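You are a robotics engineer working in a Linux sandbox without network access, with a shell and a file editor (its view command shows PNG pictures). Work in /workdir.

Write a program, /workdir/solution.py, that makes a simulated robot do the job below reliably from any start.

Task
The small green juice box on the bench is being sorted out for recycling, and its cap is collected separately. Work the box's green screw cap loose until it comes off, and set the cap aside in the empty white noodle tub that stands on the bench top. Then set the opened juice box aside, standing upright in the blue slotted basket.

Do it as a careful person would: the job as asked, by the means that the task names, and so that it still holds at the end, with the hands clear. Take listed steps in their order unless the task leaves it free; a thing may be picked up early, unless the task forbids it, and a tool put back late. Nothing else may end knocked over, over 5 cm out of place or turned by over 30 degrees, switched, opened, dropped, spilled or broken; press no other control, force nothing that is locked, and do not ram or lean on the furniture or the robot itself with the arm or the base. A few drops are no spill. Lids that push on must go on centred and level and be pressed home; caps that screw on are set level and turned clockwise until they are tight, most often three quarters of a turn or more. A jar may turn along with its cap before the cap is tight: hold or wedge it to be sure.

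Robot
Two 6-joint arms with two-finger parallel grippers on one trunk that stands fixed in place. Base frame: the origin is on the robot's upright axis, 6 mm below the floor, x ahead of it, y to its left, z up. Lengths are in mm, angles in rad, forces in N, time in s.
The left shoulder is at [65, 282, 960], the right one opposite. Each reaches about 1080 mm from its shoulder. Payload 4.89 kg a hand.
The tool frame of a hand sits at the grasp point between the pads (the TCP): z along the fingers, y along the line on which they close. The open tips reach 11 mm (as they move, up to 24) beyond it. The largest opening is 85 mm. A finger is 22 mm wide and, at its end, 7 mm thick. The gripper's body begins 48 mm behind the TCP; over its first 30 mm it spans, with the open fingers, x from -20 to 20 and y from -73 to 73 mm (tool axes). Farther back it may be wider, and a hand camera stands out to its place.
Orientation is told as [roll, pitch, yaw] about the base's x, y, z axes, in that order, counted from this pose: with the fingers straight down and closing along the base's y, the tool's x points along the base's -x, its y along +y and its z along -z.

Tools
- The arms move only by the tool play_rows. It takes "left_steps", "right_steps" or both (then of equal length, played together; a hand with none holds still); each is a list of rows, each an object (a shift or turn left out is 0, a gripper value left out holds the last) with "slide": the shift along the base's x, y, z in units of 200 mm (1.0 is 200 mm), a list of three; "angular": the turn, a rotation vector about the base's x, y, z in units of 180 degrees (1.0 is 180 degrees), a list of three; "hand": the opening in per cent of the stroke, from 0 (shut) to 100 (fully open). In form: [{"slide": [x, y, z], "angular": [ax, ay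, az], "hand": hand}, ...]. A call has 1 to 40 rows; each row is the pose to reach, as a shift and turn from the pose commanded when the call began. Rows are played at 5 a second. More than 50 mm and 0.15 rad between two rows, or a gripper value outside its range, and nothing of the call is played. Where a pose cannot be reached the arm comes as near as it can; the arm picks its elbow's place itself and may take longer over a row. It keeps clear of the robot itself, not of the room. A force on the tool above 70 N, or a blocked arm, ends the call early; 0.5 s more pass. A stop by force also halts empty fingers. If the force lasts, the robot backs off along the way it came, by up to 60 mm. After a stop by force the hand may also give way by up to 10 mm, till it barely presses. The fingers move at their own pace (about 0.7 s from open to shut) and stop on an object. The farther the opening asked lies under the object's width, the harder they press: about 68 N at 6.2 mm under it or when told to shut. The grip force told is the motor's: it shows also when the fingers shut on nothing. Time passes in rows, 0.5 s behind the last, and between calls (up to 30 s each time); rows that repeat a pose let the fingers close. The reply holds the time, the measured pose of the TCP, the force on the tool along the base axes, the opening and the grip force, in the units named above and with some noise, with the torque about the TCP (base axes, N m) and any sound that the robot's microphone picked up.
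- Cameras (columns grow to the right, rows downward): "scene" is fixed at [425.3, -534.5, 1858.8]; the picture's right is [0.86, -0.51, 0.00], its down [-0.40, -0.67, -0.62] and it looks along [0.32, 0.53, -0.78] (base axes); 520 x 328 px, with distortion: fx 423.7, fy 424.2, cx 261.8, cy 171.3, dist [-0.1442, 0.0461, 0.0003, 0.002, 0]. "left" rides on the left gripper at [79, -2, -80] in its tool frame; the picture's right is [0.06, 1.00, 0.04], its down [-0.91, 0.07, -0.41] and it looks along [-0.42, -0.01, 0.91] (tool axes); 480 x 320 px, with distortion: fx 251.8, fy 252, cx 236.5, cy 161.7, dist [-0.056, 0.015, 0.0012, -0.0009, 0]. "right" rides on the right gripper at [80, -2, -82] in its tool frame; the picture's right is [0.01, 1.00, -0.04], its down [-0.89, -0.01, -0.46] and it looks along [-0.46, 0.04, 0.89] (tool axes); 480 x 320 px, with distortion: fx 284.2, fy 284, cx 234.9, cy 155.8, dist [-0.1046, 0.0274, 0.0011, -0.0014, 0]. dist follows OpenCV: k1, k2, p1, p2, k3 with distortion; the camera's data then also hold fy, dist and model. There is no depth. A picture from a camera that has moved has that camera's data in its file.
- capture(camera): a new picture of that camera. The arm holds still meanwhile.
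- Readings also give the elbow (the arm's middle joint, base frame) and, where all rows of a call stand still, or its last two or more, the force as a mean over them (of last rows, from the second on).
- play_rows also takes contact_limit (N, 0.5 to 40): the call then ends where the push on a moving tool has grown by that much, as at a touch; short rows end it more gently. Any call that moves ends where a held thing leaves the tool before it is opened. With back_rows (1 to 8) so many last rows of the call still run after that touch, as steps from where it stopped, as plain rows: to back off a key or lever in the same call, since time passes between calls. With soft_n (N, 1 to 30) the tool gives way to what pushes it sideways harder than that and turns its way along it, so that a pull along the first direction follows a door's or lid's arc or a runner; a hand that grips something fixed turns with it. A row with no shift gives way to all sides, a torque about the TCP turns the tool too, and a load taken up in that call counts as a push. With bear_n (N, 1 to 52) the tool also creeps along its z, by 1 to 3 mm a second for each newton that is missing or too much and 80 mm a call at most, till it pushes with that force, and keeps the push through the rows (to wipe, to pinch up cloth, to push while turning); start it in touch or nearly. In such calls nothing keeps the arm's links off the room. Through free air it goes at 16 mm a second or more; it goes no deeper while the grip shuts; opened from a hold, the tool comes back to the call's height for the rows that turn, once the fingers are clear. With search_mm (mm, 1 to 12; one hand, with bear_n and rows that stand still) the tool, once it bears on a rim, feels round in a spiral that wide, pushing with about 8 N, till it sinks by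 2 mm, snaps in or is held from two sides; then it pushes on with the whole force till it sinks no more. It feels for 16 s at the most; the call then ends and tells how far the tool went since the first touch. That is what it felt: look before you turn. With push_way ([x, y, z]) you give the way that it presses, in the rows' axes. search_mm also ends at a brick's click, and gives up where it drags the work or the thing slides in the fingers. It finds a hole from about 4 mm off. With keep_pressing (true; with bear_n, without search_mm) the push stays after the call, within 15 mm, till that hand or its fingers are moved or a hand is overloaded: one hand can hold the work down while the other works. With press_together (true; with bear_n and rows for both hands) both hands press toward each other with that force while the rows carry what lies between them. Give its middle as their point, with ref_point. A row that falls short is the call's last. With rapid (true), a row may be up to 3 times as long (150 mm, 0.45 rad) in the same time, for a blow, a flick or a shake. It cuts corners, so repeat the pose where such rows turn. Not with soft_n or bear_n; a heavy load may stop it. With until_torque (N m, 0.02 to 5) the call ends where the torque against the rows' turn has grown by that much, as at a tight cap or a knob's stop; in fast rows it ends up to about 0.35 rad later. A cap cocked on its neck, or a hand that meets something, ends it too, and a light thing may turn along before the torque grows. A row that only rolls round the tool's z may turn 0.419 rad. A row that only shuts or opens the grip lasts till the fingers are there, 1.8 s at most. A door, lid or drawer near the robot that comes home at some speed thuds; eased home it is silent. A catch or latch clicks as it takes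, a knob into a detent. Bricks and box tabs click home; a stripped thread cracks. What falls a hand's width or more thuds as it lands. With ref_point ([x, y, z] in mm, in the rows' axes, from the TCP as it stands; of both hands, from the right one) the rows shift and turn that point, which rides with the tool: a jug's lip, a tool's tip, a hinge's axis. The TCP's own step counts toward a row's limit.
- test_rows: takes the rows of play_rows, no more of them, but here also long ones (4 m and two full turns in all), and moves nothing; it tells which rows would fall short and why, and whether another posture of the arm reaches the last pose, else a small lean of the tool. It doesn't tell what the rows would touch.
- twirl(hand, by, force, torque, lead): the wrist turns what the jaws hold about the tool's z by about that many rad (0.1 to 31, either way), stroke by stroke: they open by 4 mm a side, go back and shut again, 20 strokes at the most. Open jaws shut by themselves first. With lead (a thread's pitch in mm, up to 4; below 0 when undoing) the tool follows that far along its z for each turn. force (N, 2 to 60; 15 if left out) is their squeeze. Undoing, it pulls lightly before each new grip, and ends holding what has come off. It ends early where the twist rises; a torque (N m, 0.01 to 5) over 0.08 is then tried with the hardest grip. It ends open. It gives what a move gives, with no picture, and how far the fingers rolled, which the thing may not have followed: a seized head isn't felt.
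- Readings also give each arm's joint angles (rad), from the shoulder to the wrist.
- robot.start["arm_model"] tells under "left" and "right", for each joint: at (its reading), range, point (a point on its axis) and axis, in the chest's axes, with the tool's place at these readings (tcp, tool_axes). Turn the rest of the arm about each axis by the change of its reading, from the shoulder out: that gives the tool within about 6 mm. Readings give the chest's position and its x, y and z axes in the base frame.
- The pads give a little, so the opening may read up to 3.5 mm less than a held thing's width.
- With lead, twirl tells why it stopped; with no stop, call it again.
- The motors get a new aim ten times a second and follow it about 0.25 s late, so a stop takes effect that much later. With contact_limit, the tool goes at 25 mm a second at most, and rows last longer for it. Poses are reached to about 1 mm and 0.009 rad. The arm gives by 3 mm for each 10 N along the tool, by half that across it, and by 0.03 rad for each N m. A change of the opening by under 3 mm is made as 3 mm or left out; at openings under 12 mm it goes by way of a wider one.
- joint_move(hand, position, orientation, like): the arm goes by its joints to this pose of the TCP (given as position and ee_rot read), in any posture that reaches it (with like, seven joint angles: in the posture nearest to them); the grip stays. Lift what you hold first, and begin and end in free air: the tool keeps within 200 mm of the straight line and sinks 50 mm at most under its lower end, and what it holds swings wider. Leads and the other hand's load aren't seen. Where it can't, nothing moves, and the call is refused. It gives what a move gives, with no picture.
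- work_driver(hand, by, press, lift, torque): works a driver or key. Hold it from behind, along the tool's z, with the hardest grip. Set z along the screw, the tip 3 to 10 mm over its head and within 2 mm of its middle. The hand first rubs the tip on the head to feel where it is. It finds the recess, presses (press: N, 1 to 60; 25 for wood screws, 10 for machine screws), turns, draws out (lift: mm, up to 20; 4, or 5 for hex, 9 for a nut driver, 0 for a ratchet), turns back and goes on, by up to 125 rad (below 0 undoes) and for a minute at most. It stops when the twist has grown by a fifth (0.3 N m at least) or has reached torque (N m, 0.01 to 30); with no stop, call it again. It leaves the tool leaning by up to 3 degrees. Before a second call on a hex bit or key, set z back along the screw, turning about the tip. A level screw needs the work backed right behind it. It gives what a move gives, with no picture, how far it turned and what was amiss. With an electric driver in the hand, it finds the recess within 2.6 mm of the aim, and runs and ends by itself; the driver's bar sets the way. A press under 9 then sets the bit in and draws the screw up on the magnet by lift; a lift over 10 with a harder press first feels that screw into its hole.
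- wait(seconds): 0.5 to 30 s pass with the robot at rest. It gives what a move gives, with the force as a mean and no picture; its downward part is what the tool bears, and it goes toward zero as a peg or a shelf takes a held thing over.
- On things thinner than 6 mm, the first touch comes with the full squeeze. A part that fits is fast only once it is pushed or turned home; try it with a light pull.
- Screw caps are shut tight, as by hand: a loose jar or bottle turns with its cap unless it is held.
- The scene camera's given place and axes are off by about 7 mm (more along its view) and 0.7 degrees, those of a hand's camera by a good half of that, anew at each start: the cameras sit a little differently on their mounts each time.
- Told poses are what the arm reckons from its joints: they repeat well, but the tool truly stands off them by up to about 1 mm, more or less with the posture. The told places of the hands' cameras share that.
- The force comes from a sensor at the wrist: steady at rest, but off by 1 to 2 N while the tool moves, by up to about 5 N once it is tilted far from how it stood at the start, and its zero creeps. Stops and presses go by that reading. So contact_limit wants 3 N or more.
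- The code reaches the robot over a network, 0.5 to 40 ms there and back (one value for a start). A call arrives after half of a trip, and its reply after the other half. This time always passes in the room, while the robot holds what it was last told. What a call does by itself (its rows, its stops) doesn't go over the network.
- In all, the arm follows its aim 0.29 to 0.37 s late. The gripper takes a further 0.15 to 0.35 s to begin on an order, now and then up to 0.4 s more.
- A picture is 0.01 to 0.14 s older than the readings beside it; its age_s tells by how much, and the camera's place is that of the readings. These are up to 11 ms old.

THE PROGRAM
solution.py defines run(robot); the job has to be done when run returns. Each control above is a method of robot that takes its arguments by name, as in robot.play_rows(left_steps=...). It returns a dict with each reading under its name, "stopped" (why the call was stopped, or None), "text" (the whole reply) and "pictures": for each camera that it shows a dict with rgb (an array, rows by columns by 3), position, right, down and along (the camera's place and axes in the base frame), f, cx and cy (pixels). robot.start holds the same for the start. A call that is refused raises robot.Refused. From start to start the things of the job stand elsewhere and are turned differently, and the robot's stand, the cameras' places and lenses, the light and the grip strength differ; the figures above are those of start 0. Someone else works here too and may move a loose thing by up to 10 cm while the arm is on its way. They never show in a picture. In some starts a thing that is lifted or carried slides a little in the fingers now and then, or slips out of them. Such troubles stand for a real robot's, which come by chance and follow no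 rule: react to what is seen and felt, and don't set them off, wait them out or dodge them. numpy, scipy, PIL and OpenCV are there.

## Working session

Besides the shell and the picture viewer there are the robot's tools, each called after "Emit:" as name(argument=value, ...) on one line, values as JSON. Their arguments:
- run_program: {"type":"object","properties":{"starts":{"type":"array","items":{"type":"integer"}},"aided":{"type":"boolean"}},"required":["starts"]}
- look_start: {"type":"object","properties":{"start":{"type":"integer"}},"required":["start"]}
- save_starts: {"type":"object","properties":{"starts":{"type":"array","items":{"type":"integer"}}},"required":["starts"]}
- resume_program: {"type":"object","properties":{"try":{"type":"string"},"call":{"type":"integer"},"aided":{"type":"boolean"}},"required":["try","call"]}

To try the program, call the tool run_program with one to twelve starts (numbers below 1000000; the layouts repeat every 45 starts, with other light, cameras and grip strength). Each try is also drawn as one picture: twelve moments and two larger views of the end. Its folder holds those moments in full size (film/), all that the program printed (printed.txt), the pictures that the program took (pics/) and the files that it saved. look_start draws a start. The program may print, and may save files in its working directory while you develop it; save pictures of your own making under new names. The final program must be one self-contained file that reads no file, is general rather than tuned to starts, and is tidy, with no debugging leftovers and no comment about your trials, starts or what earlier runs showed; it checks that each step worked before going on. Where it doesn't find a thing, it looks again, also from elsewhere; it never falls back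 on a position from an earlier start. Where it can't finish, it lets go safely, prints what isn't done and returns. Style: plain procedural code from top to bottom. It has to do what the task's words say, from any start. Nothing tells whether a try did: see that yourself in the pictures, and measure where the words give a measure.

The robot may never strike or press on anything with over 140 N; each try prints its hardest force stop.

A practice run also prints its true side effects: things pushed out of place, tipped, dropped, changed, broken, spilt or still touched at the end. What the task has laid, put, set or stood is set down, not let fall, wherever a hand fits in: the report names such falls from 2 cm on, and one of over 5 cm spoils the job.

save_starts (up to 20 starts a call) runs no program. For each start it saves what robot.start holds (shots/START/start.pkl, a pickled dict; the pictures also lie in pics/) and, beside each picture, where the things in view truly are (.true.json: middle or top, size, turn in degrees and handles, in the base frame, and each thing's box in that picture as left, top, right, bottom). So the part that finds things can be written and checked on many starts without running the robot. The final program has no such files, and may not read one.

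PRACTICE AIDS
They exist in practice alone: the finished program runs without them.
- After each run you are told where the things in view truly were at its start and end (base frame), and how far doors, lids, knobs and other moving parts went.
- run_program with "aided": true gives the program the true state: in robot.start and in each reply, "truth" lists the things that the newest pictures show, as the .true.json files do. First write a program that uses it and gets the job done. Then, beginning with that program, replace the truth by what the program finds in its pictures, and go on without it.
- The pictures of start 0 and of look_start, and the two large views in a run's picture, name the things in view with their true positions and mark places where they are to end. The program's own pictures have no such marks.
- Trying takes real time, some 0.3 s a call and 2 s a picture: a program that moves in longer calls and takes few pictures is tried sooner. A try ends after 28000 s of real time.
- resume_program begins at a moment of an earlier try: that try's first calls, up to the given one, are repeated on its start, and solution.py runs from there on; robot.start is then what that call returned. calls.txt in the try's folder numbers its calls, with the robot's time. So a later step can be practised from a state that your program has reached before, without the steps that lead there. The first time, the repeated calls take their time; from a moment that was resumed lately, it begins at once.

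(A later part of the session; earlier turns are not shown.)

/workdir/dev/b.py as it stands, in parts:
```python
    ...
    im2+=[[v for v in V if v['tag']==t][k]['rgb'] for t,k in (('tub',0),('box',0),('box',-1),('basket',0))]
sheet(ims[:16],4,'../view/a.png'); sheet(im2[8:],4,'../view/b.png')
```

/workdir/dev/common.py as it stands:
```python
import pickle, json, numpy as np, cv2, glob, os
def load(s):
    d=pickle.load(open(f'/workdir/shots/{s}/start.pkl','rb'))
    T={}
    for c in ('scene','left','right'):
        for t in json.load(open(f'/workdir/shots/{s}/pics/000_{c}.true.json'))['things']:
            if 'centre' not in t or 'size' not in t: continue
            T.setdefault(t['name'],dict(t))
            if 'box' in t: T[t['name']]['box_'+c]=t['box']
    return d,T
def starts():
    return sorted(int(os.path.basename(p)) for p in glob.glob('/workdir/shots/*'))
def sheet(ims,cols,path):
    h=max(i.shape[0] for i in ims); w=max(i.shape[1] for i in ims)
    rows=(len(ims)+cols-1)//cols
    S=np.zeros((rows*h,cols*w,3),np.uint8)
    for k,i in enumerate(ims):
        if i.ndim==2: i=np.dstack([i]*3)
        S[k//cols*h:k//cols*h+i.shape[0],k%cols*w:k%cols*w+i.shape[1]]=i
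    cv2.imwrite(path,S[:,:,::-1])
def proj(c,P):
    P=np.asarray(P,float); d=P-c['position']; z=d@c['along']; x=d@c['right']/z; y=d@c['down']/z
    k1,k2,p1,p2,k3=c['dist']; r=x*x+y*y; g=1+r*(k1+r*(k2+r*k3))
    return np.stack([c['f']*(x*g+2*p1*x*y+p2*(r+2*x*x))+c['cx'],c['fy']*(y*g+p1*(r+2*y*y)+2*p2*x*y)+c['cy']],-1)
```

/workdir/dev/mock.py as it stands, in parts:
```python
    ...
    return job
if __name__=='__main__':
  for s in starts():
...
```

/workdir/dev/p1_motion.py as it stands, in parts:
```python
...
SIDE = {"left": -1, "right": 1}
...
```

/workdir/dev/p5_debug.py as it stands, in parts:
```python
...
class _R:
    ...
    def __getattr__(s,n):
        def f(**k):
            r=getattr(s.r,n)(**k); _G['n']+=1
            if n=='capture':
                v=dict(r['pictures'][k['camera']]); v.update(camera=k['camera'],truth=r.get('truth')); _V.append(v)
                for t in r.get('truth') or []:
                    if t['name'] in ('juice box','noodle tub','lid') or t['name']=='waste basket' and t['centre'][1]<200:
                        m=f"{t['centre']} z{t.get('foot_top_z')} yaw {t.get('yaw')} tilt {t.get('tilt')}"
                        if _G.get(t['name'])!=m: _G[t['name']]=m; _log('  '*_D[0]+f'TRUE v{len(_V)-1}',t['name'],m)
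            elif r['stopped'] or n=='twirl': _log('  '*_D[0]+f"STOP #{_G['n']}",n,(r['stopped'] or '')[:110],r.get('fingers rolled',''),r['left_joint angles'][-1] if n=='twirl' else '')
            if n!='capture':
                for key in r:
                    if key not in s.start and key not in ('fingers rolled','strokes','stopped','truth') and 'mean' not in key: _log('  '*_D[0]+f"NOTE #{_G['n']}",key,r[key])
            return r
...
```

```bash
cd /workdir && wc -l dev/p*.py; cut -c1-210 runs/010_start2/log.txt; grep -v "travel.*True" runs/010_start4/log.txt | cut -c1-190
```

```text
  320 dev/p1_motion.py
  364 dev/p2_vision.py
  146 dev/p3_plan.py
  303 dev/p4_task.py
   76 dev/p5_debug.py
 1209 total
0s #0 survey [basket,tub,box] -> True
  0s #0 travel left <[ 570.  420. 1150.] az-10 ln10 x170> -> True | at [ 569.9  420.  1150.2] gap 85.1 sq 0.0 F [0.7, -0.2, -0.9]
    NOTE #1 left joints allow a turn about the tool's z of [2.443, -3.491]
  TRUE v0 juice box [747.0, -23.0, 813.0] z[754.0, 872.0] yaw -131.0 tilt 0
  TRUE v0 noodle tub [860.0, 170.0, 797.0] z[754.0, 840.0] yaw 81.0 tilt 0
  TRUE v0 lid [747.0, -23.0, 870.0] z[865.0, 876.0] yaw -131.0 tilt 0
  TRUE v0 waste basket [894.0, -217.0, 859.0] z[754.0, 965.0] yaw 9.0 tilt 0
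  2s #2 travel left <[ 800.  190. 1170.] az-20 ln22 x-20> -> True | at [ 799.8  189.5 1169.9] gap 85.1 sq 0.1 F [0.0, 0.2, -0.9]
    NOTE #3 left joints allow a turn about the tool's z of [5.585, -0.349]
    NOTE #4 left joints allow a turn about the tool's z of [5.934, 0.0]
  8s #5 travel left <[ 810.  480. 1190.] az-5 ln22 x-5> -> True | at [ 810.8  479.8 1189.9] gap 85.1 sq 0.0 F [-0.3, -0.6, -1.0]
    NOTE #6 left joints allow a turn about the tool's z of [5.76, -0.175]
  11s #7 travel right <[ 560. -200. 1150.] az25 ln10 x-155> -> True | at [ 560.  -199.5 1150. ] gap 85.1 sq 0.0 F [0.0, -0.2, -0.4]
    NOTE #8 right joints allow a turn about the tool's z of [3.316, -2.618]
  13s #9 travel right <[ 770.   10. 1160.] az5 ln25 x5> -> True | at [ 769.9    9.9 1159.5] gap 85.1 sq 0.0 F [-0.3, -0.7, -0.5]
    NOTE #10 right joints allow a turn about the tool's z of [5.76, -0.175]
  18s #11 travel right <[ 830. -210. 1180.] az-8 ln25 x-8> -> True | at [ 829.2 -209.9 1181.1] gap 85.1 sq 0.0 F [0.3, -0.1, -0.6]
    NOTE #12 right joints allow a turn about the tool's z of [5.934, -0.175]
  20s #13 find_thing  -> fit<[ 896.9 -215.4  753. ] az0 ln0 x0> s0.996 sup0.61 n574 basket[v0,v1,v2,v3,v4,v5] all [(0.61, 574), (0.13, 491)]
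  20s #13 find_thing  -> fit<[864.6 172.8 756.3] az0 ln0 x0> s0.998 sup0.66 n446 tub[v0,v1,v2,v3,v4,v5] all [(0.66, 446), (0.45, 151), (0.33, 476)]
  20s #13 find_thing  -> fit<[748.7 -23.2 752.8] az0 ln0 x54> s0.997 sup0.49 n265 box[v0,v1,v2,v3,v4,v5] all [(0.49, 265)]
20s #13 locate tub left -> True
  20s #13 travel left <[826.1 235.9 919.6] az-37 ln45 x-37> -> True | at [825.2 237.8 919.3] gap 85.1 sq 0.0 F [-0.7, -0.9, -1.0]
    NOTE #14 left joints allow a turn about the tool's z of [5.585, -0.349]
  24s #15 travel left <[775.5 168.9 919.6] az-37 ln45 x-37> -> True | at [775.7 168.8 920.3] gap 85.1 sq 0.1 F [-1.1, -0.1, -1.1]
    NOTE #16 left joints allow a turn about the tool's z of [5.585, -0.349]
  26s #17 find_thing  -> fit<[862.3 170.4 754.9] az0 ln0 x-0> s1.007 sup0.81 n282 tub[v6,v7] all [(0.81, 282), (0.47, 222), (0.23, 256)]
26s #17 open_box  -> True
  26s #17 locate_box  -> True
    26s #17 travel right <[ 540. -380. 1093.] az0 ln0 x180> -> True | at [ 540.  -379.7 1092.9] gap 85.1 sq 0.1 F [-0.4, 0.1, 0.1]
      NOTE #18 right joints allow a turn about the tool's z of [3.316, -2.618]
      NOTE #19 right joints allow a turn about the tool's z of [3.142, -2.793]
    32s #19 locate box left -> True
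      32s #19 travel left <[730.3  40.6 922.3] az-53 ln45 x-53> -> True | at [730.5  40.4 921.9] gap 85.1 sq 0.0 F [-0.7, 0.1, -1.5]
        NOTE #20 left joints allow a turn about the tool's z of [5.585, -0.349]
      34s #21 travel left <[669.8  -5.4 922.3] az-53 ln45 x-53> -> True | at [669.6  -5.8 922.3] gap 85.1 sq 0.0 F [-0.8, -0.4, -1.7]
        NOTE #22 left joints allow a turn about the tool's z of [5.585, -0.349]
      35s #23 find_thing  -> fit<[748.6 -24.3 755.6] az0 ln0 x48> s0.999 sup0.89 n294 box[v8,v9] all [(0.89, 294)]
  35s #23 unscrew_cap  -> None
    35s #23 travel left <[748.6 -24.3 966.1] az0 ln0 x97> -> True | at [748.2 -24.  966. ] gap 85.1 sq 0.0 F [0.2, -0.2, -0.1]
      NOTE #24 left joints allow a turn about the tool's z of [2.793, -3.142]
      NOTE #25 left joints allow a turn about the tool's z of [1.92, -4.014]
    42s #25 still_there box left -> True
      42s #26 find_thing  -> fit<[747.7 -22.1 755.6] az0 ln0 x49> s0.999 sup0.91 n134 box[v10] all [(0.91, 134)]
    NOTE #27 right joints allow a turn about the tool's z of [3.142, -2.793]
    44s #27 travel right <[697.7 -81.8 849.5] az48 ln62 x-132> -> True | at [697.7 -81.6 849.7] gap 66.3 sq 0.1 F [1.1, -2.8, -1.8]
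      NOTE #28 right joints allow a turn about the tool's z of [3.491, -2.618]
    46s #28 still_there box left -> True
      46s #29 find_thing  -> fit<[747.6 -22.1 755.6] az0 ln0 x48> s0.999 sup0.89 n134 box[v11] all [(0.89, 134)]
    NOTE #30 right joints allow a turn about the tool's z of [3.316, -2.618]
    50s #30 close_on right 36.5 14 -> True | at [740.4 -30.4 814.3] gap 36.0 sq 27.1 F [0.6, -2.9, -1.2]
      NOTE #31 right joints allow a turn about the tool's z of [3.316, -2.618]
      NOTE #32 right joints allow a turn about the tool's z of [3.316, -2.618]
    53s #32 still_there box left -> False
      TRUE v12 juice box [746.0, -22.0, 813.0] z[754.0, 872.0] yaw -131.0 tilt 0
      TRUE v12 lid [746.0, -22.0, 870.0] z[865.0, 876.0] yaw -131.0 tilt 0
      53s #33 find_thing  -> None box[v12] all [(0.47, 76), (0.36, 60)]
    NOTE #34 left joints allow a turn about the tool's z of [1.92, -4.014]
    NOTE #35 left joints allow a turn about the tool's z of [1.92, -4.014]
    NOTE #36 left joints allow a turn about the tool's z of [1.92, -4.014]
    58s #36 twirl_off  -> True | at [746.3 -21.7 899.5] gap 26.7 sq 55.8 F [0.5, 0.0, -0.4]| at [740.4 -30.4 814.3] gap 36.0 sq 27.0 F [1.1, -3.0, -2.1]
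      STOP #37 twirl it has come off its thread and is still held -6.004 1.819
    NOTE #38 left joints allow a turn about the tool's z of [4.887, -1.222]
    85s #38 let_go right 28 75 -> None | at [696.2 -79.8 849.4] gap 64.4 sq 0.0 F [1.4, -2.8, -1.7]
      NOTE #39 right joints allow a turn about the tool's z of [3.316, -2.618]
      NOTE #40 right joints allow a turn about the tool's z of [3.316, -2.618]
    NOTE #41 right joints allow a turn about the tool's z of [3.316, -2.618]
90s #41 stow_cap  -> True
  90s #41 travel right <[ 540.  -380.  1095.6] az0 ln0 x180> -> True | at [ 539.4 -380.4 1094.9] gap 85.1 sq 0.2 F [0.0, -0.1, -0.6]
    NOTE #42 right joints allow a turn about the tool's z of [3.142, -2.793]
  93s #42 travel left <[862.3 170.4 923.3] az0 ln0 x-77> -> True | at [861.9 169.3 923.3] gap 26.7 sq 56.1 F [0.7, -0.3, -0.7]
    NOTE #43 left joints allow a turn about the tool's z of [4.887, -1.047]
  97s #43 still_there tub left [[ 0.  0. 19. 15.]] -> True
    TRUE v13 lid [862.0, 169.0, 903.0] z[897.0, 908.0] yaw -125.0 tilt 0
    97s #44 find_thing  -> fit<[861.4 169.5 754.9] az0 ln0 x0> s1.007 sup0.81 n110 tub[v13] all [(0.81, 110), (0.56, 50), (0.27, 34)]
  97s #44 travel left <[861.4 169.5 878.3] az0 ln0 x-77> -> True | at [861.9 169.5 878. ] gap 26.7 sq 55.9 F [0.1, -0.2, 0.0]
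    NOTE #45 left joints allow a turn about the tool's z of [4.887, -1.047]
  NOTE #46 left joints allow a turn about the tool's z of [4.887, -1.047]
  103s #46 let_go left 6 125 -> None | at [861.3 169.4 923.3] gap 32.7 sq 0.2 F [0.0, -0.2, -0.2]
    NOTE #47 left joints allow a turn about the tool's z of [4.887, -1.047]
    NOTE #48 left joints allow a turn about the tool's z of [4.887, -1.047]
  NOTE #49 left joints allow a turn about the tool's z of [4.887, -1.047]
  TRUE v14 lid [861.0, 169.0, 764.0] z[758.0, 769.0] yaw -125.0 tilt 0
109s #50 stow_box  -> False
  109s #50 travel left <[ 540.   380.  1095.6] az0 ln0 x180> -> True | at [ 539.5  380.5 1095.7] gap 85.1 sq 0.1 F [1.1, -0.5, -0.8]
    NOTE #51 left joints allow a turn about the tool's z of [2.793, -3.142]
  112s #51 locate basket right -> True
    112s #51 travel right <[ 794.3 -313.2 1121.4] az74 ln45 x74> -> True | at [ 793.9 -313.4 1122.6] gap 85.1 sq 0.1 F [0.5, -2.1, -0.8]
      NOTE #52 right joints allow a turn about the tool's z of [1.396, -4.538]
    116s #53 travel right <[ 909.5 -346.8 1121.4] az74 ln45 x74> -> True | at [ 909.5 -346.3 1120.7] gap 85.1 sq 0.0 F [0.7, -2.1, -1.0]
      NOTE #54 right joints allow a turn about the tool's z of [1.396, -4.538]
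    117s #55 find_thing  -> fit<[ 892.8 -215.7  755.2] az0 ln0 x0> s0.998 sup0.97 n286 basket[v15,v16] all [(0.97, 286), (0.11, 328)]
  117s #55 locate box right -> True
    117s #55 travel right <[707.9 -51.3 961.5] az0 ln0 x110> -> True | at [708.5 -52.1 961.3] gap 85.1 sq 0.0 F [-0.3, -0.4, 0.1]
      NOTE #56 right joints allow a turn about the tool's z of [1.396, -4.538]
    120s #57 travel right <[779.3 -25.2 961.5] az0 ln0 x110> -> True | at [779.  -24.5 961. ] gap 85.1 sq 0.0 F [-0.2, 0.0, 0.3]
      NOTE #58 right joints allow a turn about the tool's z of [1.396, -4.538]
    121s #59 find_thing  -> fit<[746.1 -21.9 753.9] az0 ln0 x49> s0.995 sup0.84 n266 box[v17,v18] all [(0.84, 266)]
  121s #59 take_box right <[744.8 -23.4 845.1] az49 ln22 x49> 36.3 60.3 16 85 -> True
    121s #59 travel right <[723.9 -47.4 924. ] az49 ln22 x49> -> True | at [724.2 -48.2 924.2] gap 85.1 sq 0.0 F [0.1, -1.0, -0.6]
      NOTE #60 right joints allow a turn about the tool's z of [0.349, -5.585]
    124s #60 still_there box right -> True
      124s #61 find_thing  -> fit<[747.4 -21.5 753.9] az0 ln0 x49> s0.995 sup0.82 n179 box[v19] all [(0.82, 179)]
    NOTE #62 right joints allow a turn about the tool's z of [0.349, -5.585]
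    NOTE #63 right joints allow a turn about the tool's z of [0.349, -5.585]
    NOTE #64 right joints allow a turn about the tool's z of [0.349, -5.585]
    131s #64 close_on right 36.3 16 -> True | at [745.4 -23.1 845.2] gap 35.6 sq 26.8 F [0.0, -1.4, 0.0]
      NOTE #65 right joints allow a turn about the tool's z of [0.349, -5.585]
      NOTE #66 right joints allow a turn about the tool's z of [0.349, -5.585]
  NOTE #67 right joints allow a turn about the tool's z of [0.349, -5.585]
  135s #67 travel right <[ 911.1 -209.  1088. ] az19 ln22 x18> arr -> True | at [ 910.8 -209.7 1088.1] gap 35.6 sq 27.0 F [-0.2, -0.8, -2.6]
    NOTE #68 right joints allow a turn about the tool's z of [0.0, -5.934]
  141s #68 still_there basket right arr -> True
    TRUE v20 juice box [912.0, -208.0, 1057.0] z[997.0, 1116.0] yaw -162.0 tilt 1
    141s #69 find_thing  -> fit<[ 895.4 -215.9  755.2] az0 ln0 x-0> s0.998 sup0.99 n90 basket[v20] all [(0.99, 90), (0.03, 89)]
  NOTE #70 right joints allow a turn about the tool's z of [0.0, -5.934]
  142s #70 touch_down right <[ 913.7 -209.2  850.4] az19 ln22 x18> -> True | at [ 913.8 -209.1  849.3] gap 35.6 sq 27.1 F [0.1, -1.2, 0.2]
    NOTE #71 right joints allow a turn about the tool's z of [0.0, -5.934]
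    NOTE #72 right joints allow a turn about the tool's z of [0.0, -5.934]
    STOP #73 play_rows stopped in row 14 (right hand): the force on the tool changed by as much as was asked; the commanded pose now   
    NOTE #73 right joints allow a turn about the tool's z of [0.0, -5.934]
    NOTE #73 stopped in row 14 (right hand) the force on the tool changed by as much as was asked; the commanded pose now lies on the row's line, as far along as the tool got
  NOTE #74 right joints allow a turn about the tool's z of [0.0, -5.934]
  NOTE #75 right joints allow a turn about the tool's z of [0.0, -5.934]
  NOTE #76 right joints allow a turn about the tool's z of [0.0, -5.934]
  163s #76 still_there box right -> False
    TRUE v21 juice box [914.0, -208.0, 817.0] z[758.0, 876.0] yaw -162.0 tilt 0
    163s #77 find_thing  -> None box[v21] all []
163s #77 travel right <[ 540.  -380.  1095.6] az0 ln0 x180> -> True | at [ 540.1 -379.9 1095.9] gap 85.1 sq 0.0 F [-0.6, -0.2, -0.2]
  NOTE #78 right joints allow a turn about the tool's z of [2.967, -2.967]
  NOTE #79 right joints allow a turn about the tool's z of [3.142, -2.793]
0s #0 survey [basket,tub,box] -> True
    NOTE #1 left joints allow a turn about the tool's z of [2.443, -3.491]
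  TRUE v0 juice box [840.0, 291.0, 819.0] z[760.0, 878.0] yaw -1.0 tilt 0
  TRUE v0 noodle tub [726.0, 274.0, 803.0] z[760.0, 846.0] yaw -116.0 tilt 0
  TRUE v0 lid [840.0, 291.0, 876.0] z[871.0, 882.0] yaw -1.0 tilt 0
  TRUE v0 waste basket [898.0, -46.0, 865.0] z[760.0, 971.0] yaw -12.0 tilt 0
    NOTE #3 left joints allow a turn about the tool's z of [5.585, -0.349]
    NOTE #4 left joints allow a turn about the tool's z of [5.934, 0.0]
    NOTE #6 left joints allow a turn about the tool's z of [5.76, -0.175]
    NOTE #8 right joints allow a turn about the tool's z of [3.316, -2.618]
    NOTE #10 right joints allow a turn about the tool's z of [5.76, -0.175]
    NOTE #12 right joints allow a turn about the tool's z of [5.934, -0.175]
  18s #13 find_thing  -> fit<[898.6 -44.2 763.9] az0 ln0 x-0> s0.987 sup0.81 n598 basket[v0,v1,v2,v3,v4,v5] all [(0.81, 598), (0.13, 509)]
  18s #13 find_thing  -> fit<[726.1 275.6 756.3] az0 ln0 x-0> s1.013 sup0.70 n466 tub[v0,v1,v2,v3,v4,v5] all [(0.7, 466), (0.46, 141), (0.38, 135)]
  18s #13 find_thing  -> fit<[841.6 292.3 761.8] az0 ln0 x-5> s0.988 sup0.58 n277 box[v0,v1,v2,v3,v4,v5] all [(0.58, 277)]
18s #13 locate tub left -> True
    NOTE #14 left joints allow a turn about the tool's z of [5.411, -0.524]
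    NOTE #16 left joints allow a turn about the tool's z of [5.585, -0.349]
  22s #17 find_thing  -> fit<[726.9 274.4 760.9] az0 ln0 x-0> s1.001 sup0.80 n300 tub[v6,v7] all [(0.8, 300), (0.31, 152), (0.28, 167)]
22s #17 open_box  -> True
  22s #17 locate_box  -> True
      NOTE #18 right joints allow a turn about the tool's z of [3.316, -2.618]
      NOTE #19 right joints allow a turn about the tool's z of [3.142, -2.793]
    29s #19 locate box left -> True
        NOTE #20 left joints allow a turn about the tool's z of [5.585, -0.524]
        NOTE #22 left joints allow a turn about the tool's z of [5.585, -0.349]
      32s #23 find_thing  -> fit<[841.  291.8 758.3] az0 ln0 x-1> s1.004 sup0.86 n356 box[v8,v9] all [(0.86, 356), (0.11, 314), (0.08, 227)]
  32s #23 plan_move  -> (left,<[841.  291.8 894.3] az0 ln0 x-179>,<[821.9 175.  758.3] az0 ln0 x49>)
  32s #23 move_box left <[841.  291.8 894.3] az0 ln0 x-179> <[821.9 175.  758.3] az0 ln0 x49> -> None
    32s #23 take_box left <[841.  291.8 894.3] az0 ln0 x-179> 27.1 45 35 55 -> True
        NOTE #24 left joints allow a turn about the tool's z of [2.967, -2.967]
      37s #24 still_there box left -> True
        37s #25 find_thing  -> fit<[840.1 293.1 758.3] az0 ln0 x-1> s1.004 sup0.89 n164 box[v10] all [(0.89, 164), (0.23, 103), (0.23, 207)]
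      NOTE #26 left joints allow a turn about the tool's z of [2.967, -2.967]
      NOTE #27 left joints allow a turn about the tool's z of [2.967, -2.967]
      NOTE #28 left joints allow a turn about the tool's z of [2.967, -2.967]
      43s #28 close_on left 27.1 35 -> True | at [840.3 292.8 895.1] gap 26.9 sq 55.4 F [0.2, -0.5, 0.0]
        NOTE #29 left joints allow a turn about the tool's z of [2.967, -2.967]
        NOTE #30 left joints allow a turn about the tool's z of [2.967, -2.967]
        NOTE #31 left joints allow a turn about the tool's z of [2.967, -2.967]
< truncated lines 178-194 >
...of [4.014, -1.92]
      64s #42 find_thing  -> fit<[821.7 173.2 759.4] az0 ln0 x48> s1.001 sup0.88 n367 box[v11,v12] all [(0.88, 367), (0.06, 125), (0.19, 147)]
  64s #42 unscrew_cap  -> None
      NOTE #43 left joints allow a turn about the tool's z of [1.92, -4.014]
    69s #43 still_there box left -> True
      69s #44 find_thing  -> fit<[823.  175.  759.4] az0 ln0 x48> s1.001 sup0.81 n164 box[v13] all [(0.81, 164), (0.19, 124), (0.07, 185)]
    NOTE #45 right joints allow a turn about the tool's z of [3.142, -2.793]
      NOTE #46 right joints allow a turn about the tool's z of [3.142, -2.793]
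    75s #46 still_there box left -> True
      75s #47 find_thing  -> fit<[822.8 175.  759.4] az0 ln0 x49> s1.001 sup0.86 n164 box[v14] all [(0.86, 164), (0.12, 133), (0.01, 173), (0.69, 13)]
    NOTE #48 right joints allow a turn about the tool's z of [3.142, -2.793]
    79s #48 close_on right 36.5 14 -> True | at [816.2 167.7 818.4] gap 35.9 sq 17.8 F [2.0, -1.4, 1.9]
      NOTE #49 right joints allow a turn about the tool's z of [3.142, -2.793]
      NOTE #50 right joints allow a turn about the tool's z of [3.142, -2.793]
    81s #50 still_there box left -> True
      TRUE v15 juice box [822.0, 173.0, 819.0] z[760.0, 878.0] yaw 48.0 tilt 0
      TRUE v15 lid [822.0, 173.0, 876.0] z[871.0, 882.0] yaw 48.0 tilt 0
      81s #51 find_thing  -> fit<[820.5 184.1 759.4] az0 ln0 x-43> s1.001 sup0.51 n104 box[v15] all [(0.51, 104), (0.24, 105), (0.28, 73), (0.12, 159)]
    NOTE #52 left joints allow a turn about the tool's z of [1.92, -4.014]
    NOTE #53 left joints allow a turn about the tool's z of [3.491, -2.443]
    STOP #54 play_rows stopped in row 7 (left hand): the force on the tool changed by as much as was asked; the commanded pose now li  
    NOTE #54 left joints allow a turn about the tool's z of [3.491, -2.443]
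    NOTE #54 stopped in row 7 (left hand) the force on the tool changed by as much as was asked; the commanded pose now lies on the row's line, as far along as the tool got
    NOTE #55 left joints allow a turn about the tool's z of [3.491, -2.443]
    91s #55 let_go right 28 75 -> None | at [772.5 118.2 852.9] gap 64.5 sq 0.1 F [2.5, -0.9, 2.1]
      NOTE #56 right joints allow a turn about the tool's z of [3.142, -2.793]
      NOTE #57 right joints allow a turn about the tool's z of [3.142, -2.793]
    NOTE #58 right joints allow a turn about the tool's z of [3.142, -2.793]
  96s #58 locate_box  -> True
      NOTE #59 right joints allow a turn about the tool's z of [3.142, -2.793]
    100s #59 locate box left -> True
        NOTE #60 left joints allow a turn about the tool's z of [3.142, -2.793]
        NOTE #62 left joints allow a turn about the tool's z of [3.142, -2.793]
      103s #63 find_thing  -> fit<[821.5 174.5 760.5] az0 ln0 x48> s0.994 sup0.92 n301 box[v16,v17] all [(0.92, 301), (0.21, 127), (0.16, 189), (0.2, 231)]
  103s #63 unscrew_cap  -> None
      NOTE #64 left joints allow a turn about the tool's z of [1.92, -4.014]
    107s #64 still_there box left -> True
      107s #65 find_thing  -> fit<[822.6 175.4 760.5] az0 ln0 x49> s0.994 sup0.87 n162 box[v18] all [(0.87, 162), (0.25, 105), (0.01, 175), (0.54, 17)]
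    NOTE #66 right joints allow a turn about the tool's z of [3.142, -2.793]
      NOTE #67 right joints allow a turn about the tool's z of [3.142, -2.793]
    112s #67 still_there box left -> True
      112s #68 find_thing  -> fit<[822.5 175.3 760.5] az0 ln0 x49> s0.994 sup0.86 n162 box[v19] all [(0.86, 162), (0.17, 129), (0.06, 131)]
    NOTE #69 right joints allow a turn about the tool's z of [3.142, -2.793]
    116s #69 close_on right 36.3 14 -> True | at [815.6 167.2 818.9] gap 35.9 sq 18.0 F [1.6, -2.6, 2.7]
      NOTE #70 right joints allow a turn about the tool's z of [3.142, -2.793]
      NOTE #71 right joints allow a turn about the tool's z of [3.142, -2.793]
    119s #71 still_there box left -> True
      TRUE v20 juice box [822.0, 173.0, 819.0] z[760.0, 878.0] yaw 49.0 tilt 0
      TRUE v20 lid [822.0, 173.0, 876.0] z[871.0, 882.0] yaw 49.0 tilt 0
      119s #72 find_thing  -> fit<[820.4 185.  760.5] az0 ln0 x-44> s0.994 sup0.52 n105 box[v20] all [(0.52, 105), (0.11, 134), (0.06, 128)]
    NOTE #73 left joints allow a turn about the tool's z of [1.92, -4.014]
    NOTE #74 left joints allow a turn about the tool's z of [3.491, -2.443]
    STOP #75 play_rows stopped in row 7 (left hand): the force on the tool changed by as much as was asked; the commanded pose now li  
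    NOTE #75 left joints allow a turn about the tool's z of [3.491, -2.443]
    NOTE #75 stopped in row 7 (left hand) the force on the tool changed by as much as was asked; the commanded pose now lies on the row's line, as far along as the tool got
    NOTE #76 left joints allow a turn about the tool's z of [3.491, -2.443]
    128s #76 let_go right 28 75 -> None | at [771.5 117.  853.9] gap 63.6 sq 0.0 F [2.1, -1.2, 1.7]
      NOTE #77 right joints allow a turn about the tool's z of [3.142, -2.793]
      NOTE #78 right joints allow a turn about the tool's z of [3.142, -2.793]
    NOTE #79 right joints allow a turn about the tool's z of [3.142, -2.793]
  133s #79 locate_box  -> True
      NOTE #80 right joints allow a turn about the tool's z of [3.142, -2.793]
    136s #80 locate box left -> True
        NOTE #81 left joints allow a turn about the tool's z of [3.142, -2.793]
        NOTE #83 left joints allow a turn about the tool's z of [3.142, -2.793]
      140s #84 find_thing  -> fit<[821.3 174.6 760.4] az0 ln0 x49> s0.993 sup0.92 n301 box[v21,v22] all [(0.92, 301), (0.18, 145), (0.08, 260)]
  140s #84 unscrew_cap  -> None
      NOTE #85 left joints allow a turn about the tool's z of [1.92, -4.014]
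    144s #85 still_there box left -> True
      144s #86 find_thing  -> fit<[822.4 175.4 760.4] az0 ln0 x49> s0.993 sup0.86 n162 box[v23] all [(0.86, 162), (0.1, 132), (0.05, 112)]
    NOTE #87 right joints allow a turn about the tool's z of [3.142, -2.793]
      NOTE #88 right joints allow a turn about the tool's z of [3.142, -2.793]
    149s #88 still_there box left -> True
      149s #89 find_thing  -> fit<[822.4 175.3 760.4] az0 ln0 x48> s0.993 sup0.87 n162 box[v24] all [(0.87, 162), (0.19, 95), (0.16, 168)]
    NOTE #90 right joints allow a turn about the tool's z of [3.142, -2.793]
    153s #90 close_on right 36.2 14 -> True | at [815.9 167.5 819.6] gap 35.9 sq 17.6 F [2.1, -2.5, 2.0]
      NOTE #91 right joints allow a turn about the tool's z of [3.142, -2.793]
      NOTE #92 right joints allow a turn about the tool's z of [3.142, -2.793]
    156s #92 still_there box left -> True
      156s #93 find_thing  -> fit<[820.6 184.6 760.4] az0 ln0 x-44> s0.993 sup0.53 n101 box[v25] all [(0.19, 95), (0.53, 101), (0.05, 143)]
    NOTE #94 left joints allow a turn about the tool's z of [1.92, -4.014]
    NOTE #95 left joints allow a turn about the tool's z of [3.491, -2.443]
    STOP #96 play_rows stopped in row 7 (left hand): the force on the tool changed by as much as was asked; the commanded pose now li  
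    NOTE #96 left joints allow a turn about the tool's z of [3.491, -2.443]
    NOTE #96 stopped in row 7 (left hand) the force on the tool changed by as much as was asked; the commanded pose now lies on the row's line, as far along as the tool got
    NOTE #97 left joints allow a turn about the tool's z of [3.491, -2.443]
    165s #97 let_go right 28 75 -> None | at [771.3 118.3 854.5] gap 64.9 sq 0.2 F [2.1, -2.3, 1.8]
      NOTE #98 right joints allow a turn about the tool's z of [3.142, -2.793]
      NOTE #99 right joints allow a turn about the tool's z of [3.142, -2.793]
    NOTE #100 right joints allow a turn about the tool's z of [3.142, -2.793]
  170s #100 locate_box  -> True
      NOTE #101 right joints allow a turn about the tool's z of [3.142, -2.793]
    173s #101 locate box left -> True
        NOTE #102 left joints allow a turn about the tool's z of [3.142, -2.793]
        NOTE #104 left joints allow a turn about the tool's z of [3.142, -2.967]
      176s #105 find_thing  -> fit<[821.1 174.8 761.2] az0 ln0 x49> s0.990 sup0.91 n300 box[v26,v27] all [(0.91, 300), (0.2, 135), (0.1, 174)]
  176s #105 unscrew_cap  -> None
      NOTE #106 left joints allow a turn about the tool's z of [1.92, -4.014]
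    179s #106 still_there box left -> True
      179s #107 find_thing  -> fit<[822.4 175.4 761.2] az0 ln0 x48> s0.990 sup0.85 n163 box[v28] all [(0.85, 163), (0.13, 131), (0.03, 156)]
    NOTE #108 right joints allow a turn about the tool's z of [3.142, -2.793]
      NOTE #109 right joints allow a turn about the tool's z of [3.142, -2.793]
    185s #109 still_there box left -> True
      185s #110 find_thing  -> fit<[822.2 175.6 761.2] az0 ln0 x49> s0.990 sup0.86 n164 box[v29] all [(0.86, 164), (0.26, 101), (0.06, 110)]
    NOTE #111 right joints allow a turn about the tool's z of [3.142, -2.793]
    189s #111 close_on right 36.1 14 -> True | at [814.6 168.2 819.9] gap 35.7 sq 22.3 F [2.0, -2.1, 2.6]
      NOTE #112 right joints allow a turn about the tool's z of [3.142, -2.793]
      NOTE #113 right joints allow a turn about the tool's z of [3.142, -2.793]
    192s #113 still_there box left -> False
      TRUE v30 juice box [822.0, 174.0, 819.0] z[760.0, 878.0] yaw 49.0 tilt 0
      TRUE v30 lid [822.0, 174.0, 876.0] z[871.0, 882.0] yaw 49.0 tilt 0
      192s #114 find_thing  -> None box[v30] all [(0.34, 124), (0.22, 113), (0.26, 79), (0.05, 108), (0.39, 88)]
    NOTE #115 left joints allow a turn about the tool's z of [1.92, -4.014]
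    NOTE #116 left joints allow a turn about the tool's z of [1.92, -4.014]
    NOTE #117 left joints allow a turn about the tool's z of [1.92, -4.014]
    197s #117 twirl_off  -> True | at [822.3 175.4 903.9] gap 27.3 sq 56.8 F [0.2, -0.1, -0.6]| at [814.7 168.3 820. ] gap 35.9 sq 21.7 F [2.2, -1.8, 2.0]
      STOP #118 twirl it has come off its thread and is still held -6.004 1.812
    NOTE #119 left joints allow a turn about the tool's z of [4.712, -1.222]
    224s #119 let_go right 28 75 -> None | at [770.7 118.5 855.3] gap 64.5 sq 0.1 F [2.2, -2.1, 2.6]
      NOTE #120 right joints allow a turn about the tool's z of [3.142, -2.793]
      NOTE #121 right joints allow a turn about the tool's z of [3.142, -2.793]
    NOTE #122 right joints allow a turn about the tool's z of [3.142, -2.793]
228s #122 stow_cap  -> True
    NOTE #123 right joints allow a turn about the tool's z of [3.142, -2.793]
    NOTE #124 left joints allow a turn about the tool's z of [4.887, -1.047]
  234s #124 still_there tub left [[ 0.  0. 19. 15.]] -> True
    TRUE v31 juice box [822.0, 175.0, 819.0] z[760.0, 878.0] yaw 49.0 tilt 0
    TRUE v31 lid [727.0, 274.0, 910.0] z[905.0, 916.0] yaw 44.0 tilt 0
    234s #125 find_thing  -> fit<[725.7 274.9 760.9] az0 ln0 x-0> s1.001 sup0.86 n109 tub[v31] all [(0.86, 109), (0.37, 36), (0.34, 111)]
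    NOTE #126 left joints allow a turn about the tool's z of [4.887, -1.047]
  NOTE #127 left joints allow a turn about the tool's z of [4.887, -1.047]
  240s #127 let_go left 6 125 -> None | at [725.4 274.9 929.1] gap 32.8 sq 0.0 F [-0.2, -0.3, -0.2]
    NOTE #128 left joints allow a turn about the tool's z of [4.887, -1.047]
    NOTE #129 left joints allow a turn about the tool's z of [4.887, -1.047]
  NOTE #130 left joints allow a turn about the tool's z of [4.887, -1.047]
  TRUE v32 lid [728.0, 273.0, 770.0] z[764.0, 775.0] yaw 45.0 tilt 0
246s #131 stow_box  -> True
    NOTE #132 left joints allow a turn about the tool's z of [2.793, -3.142]
  250s #132 locate basket right -> True
      NOTE #133 right joints allow a turn about the tool's z of [5.411, -0.524]
      NOTE #134 right joints allow a turn about the tool's z of [5.76, -0.175]
      NOTE #136 right joints allow a turn about the tool's z of [5.934, 0.0]
    258s #137 find_thing  -> fit<[898.7 -43.8 761.9] az0 ln0 x0> s0.995 sup0.99 n287 basket[v33,v34] all [(0.99, 287), (0.07, 307)]
  258s #137 locate box right -> True
      NOTE #138 right joints allow a turn about the tool's z of [5.934, -0.175]
      NOTE #140 right joints allow a turn about the tool's z of [5.934, 0.0]
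    261s #141 find_thing  -> fit<[822.1 176.9 759.4] az0 ln0 x49> s1.002 sup0.87 n278 box[v35,v36] all [(0.21, 91), (0.87, 278), (0.1, 187), (0.38, 34)]
  261s #141 take_box right <[820.8 175.4 851.4] az49 ln22 x49> 36.6 60.6 16 85 -> True
      NOTE #142 right joints allow a turn about the tool's z of [3.316, -2.793]
      NOTE #143 right joints allow a turn about the tool's z of [0.524, -5.411]
      NOTE #144 right joints allow a turn about the tool's z of [0.175, -5.76]
    273s #144 still_there box right -> True
      273s #145 find_thing  -> fit<[821.1 176.7 759.4] az0 ln0 x49> s1.002 sup0.87 n161 box[v37] all [(0.44, 114), (0.87, 161), (0.1, 106)]
    NOTE #146 right joints allow a turn about the tool's z of [0.175, -5.76]
    NOTE #147 right joints allow a turn about the tool's z of [0.175, -5.76]
    NOTE #148 right joints allow a turn about the tool's z of [0.175, -5.76]
    279s #148 close_on right 36.6 16 -> True | at [819.3 174.3 851.6] gap 35.7 sq 18.1 F [0.2, -1.1, 1.3]
      NOTE #149 right joints allow a turn about the tool's z of [0.175, -5.76]
      NOTE #150 right joints allow a turn about the tool's z of [0.175, -5.76]
  NOTE #151 right joints allow a turn about the tool's z of [0.175, -5.76]
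    NOTE #152 right joints allow a turn about the tool's z of [0.0, -5.934]
  289s #152 still_there basket right arr -> True
    TRUE v38 juice box [896.0, -47.0, 1056.0] z[997.0, 1115.0] yaw 29.0 tilt 1
    289s #153 find_thing  -> fit<[897.9 -43.7 761.9] az0 ln0 x-0> s0.995 sup0.97 n102 basket[v38] all [(0.97, 102), (0.03, 125)]
  NOTE #154 right joints allow a turn about the tool's z of [0.0, -5.934]
  290s #154 touch_down right <[914.7 -34.6 858.1] az29 ln22 x29> -> True | at [914.7 -34.6 862.5] gap 35.7 sq 16.8 F [0.4, -0.7, -0.1]
    NOTE #155 right joints allow a turn about the tool's z of [0.0, -5.934]
    NOTE #156 right joints allow a turn about the tool's z of [0.0, -5.934]
    STOP #157 play_rows stopped in row 10 (right hand): the force on the tool changed by as much as was asked; the commanded pose now   
    NOTE #157 right joints allow a turn about the tool's z of [0.0, -5.934]
    NOTE #157 stopped in row 10 (right hand) the force on the tool changed by as much as was asked; the commanded pose now lies on the row's line, as far along as the tool got
  NOTE #158 right joints allow a turn about the tool's z of [0.0, -5.934]
  NOTE #159 right joints allow a turn about the tool's z of [0.175, -5.934]
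  NOTE #160 right joints allow a turn about the tool's z of [0.175, -5.934]
  310s #160 still_there box right -> True
    TRUE v39 juice box [916.0, -35.0, 823.0] z[764.0, 882.0] yaw 29.0 tilt 0
    310s #161 find_thing  -> fit<[916.8 -32.1 765.9] az0 ln0 x31> s1.002 sup0.75 n64 box[v39] all [(0.75, 64)]
  NOTE #162 right joints allow a turn about the tool's z of [3.142, -2.793]
```

View /workdir/runs/010_start2/film.png

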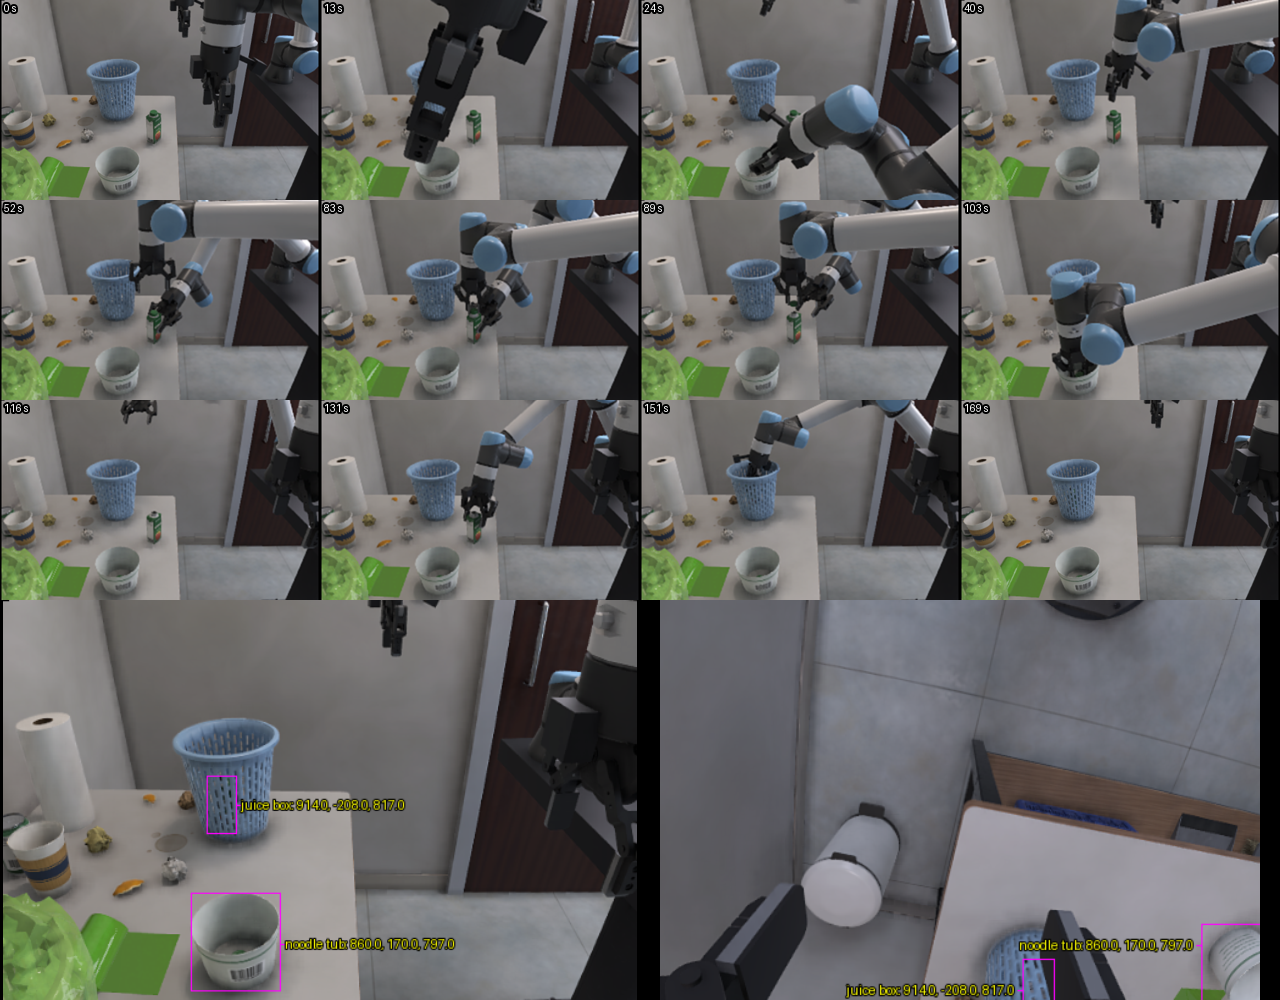

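```bash
cd /workdir/dev && sed -i "s/and 'mean' not in key:/and 'mean' not in key and 'allow a turn' not in key and 'stopped' not in key:/" p5_debug.py && cat > rv.py <<'E'
import sys,time
from common import pickle,glob,sheet,json
exec(''.join(open(f).read() for f in ('p1_motion.py','p2_vision.py','p3_plan.py','p4_task.py')))
np.set_printoptions(suppress=True,precision=2,linewidth=170)
def loadrun(name): return pickle.load(open(f'/workdir/runs/{name}/views.pkl','rb'))
def bright(rgb,g=.7): return ((rgb/255.)**g*255).astype(np.uint8)
def label(im,t):
    im=im.copy(); cv2.putText(im,str(t),(4,16),0,.5,(255,255,0),1); return im
if __name__=='__main__':
    ims=[]
    for a in sys.argv[1:]:
        n,ids=a.split(':'); V=loadrun(n)['V']
        ims+=[label(bright(V[int(i)]['rgb']),f'{n} v{i}') for i in ids.split(',')]
    sheet(ims,min(3,len(ims)),'../view/b.png')
E
python rv.py 010_start2:12,14,21 010_start4:15,32,39; python - <<'E'
from rv import *
from common import load
d,_=load(0); print([j['range'] for j in d['arm_model']['left']['joints']] if 'joints' in d['arm_model']['left'] else d['arm_model']['left'].keys())
def grey(rgb):
    logs = np.log(cv2.GaussianBlur(rgb.astype(np.float32), (0, 0), 0.7) + 8)
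    light = logs.mean(axis=2); tint = logs[..., 1:2] - logs[..., ::2]
    greys = tint[light > np.percentile(light, 40)]; grey = np.median(greys, axis=0)
    for spread in (0.2, 0.1, 0.06):
        near = np.linalg.norm(greys - grey, axis=1) < spread
        grey = np.median(greys[near], axis=0) if near.any() else grey
    return grey
for n in ('010_start2','010_start4'):
  for c in SIDE: print(n,c,*[f"{i}{grey(v['rgb'])}" for i,v in enumerate(loadrun(n)['V']) if v['camera']==c][-11:])
E
```

```text
dict_keys(['at', 'range', 'point', 'axis', 'slides', 'tcp', 'tool_axes'])
010_start2 left 1[ 0.02 -0.04] 2[ 0.02 -0.04] 6[ 0.01 -0.03] 7[ 0.01 -0.04] 8[ 0.01 -0.04] 9[ 0.01 -0.04] 10[ 0.01 -0.04] 11[ 0.01 -0.04] 12[ 0.01 -0.04] 13[ 0.01 -0.04] 14[ 0.01 -0.04]
010_start2 right 3[ 0.   -0.05] 4[-0.01 -0.04] 5[-0.   -0.04] 15[-0.01 -0.04] 16[-0.01 -0.04] 17[ 0.   -0.05] 18[ 0.   -0.05] 19[-0.01 -0.04] 20[-0.01 -0.04] 21[-0.01 -0.03]
010_start4 left 22[0.04 0.02] 23[0.04 0.01] 24[0.03 0.02] 25[0.04 0.02] 26[0.04 0.01] 27[0.04 0.02] 28[0.04 0.01] 29[0.03 0.02] 30[0.04 0.02] 31[0.04 0.02] 32[0.04 0.02]
010_start4 right 3[0.1  0.08] 4[0.08 0.11] 5[0.09 0.1 ] 33[0.08 0.12] 34[0.08 0.11] 35[0.07 0.12] 36[0.07 0.13] 37[0.06 0.13] 38[0.07 0.12] 39[0.07 0.12]
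```

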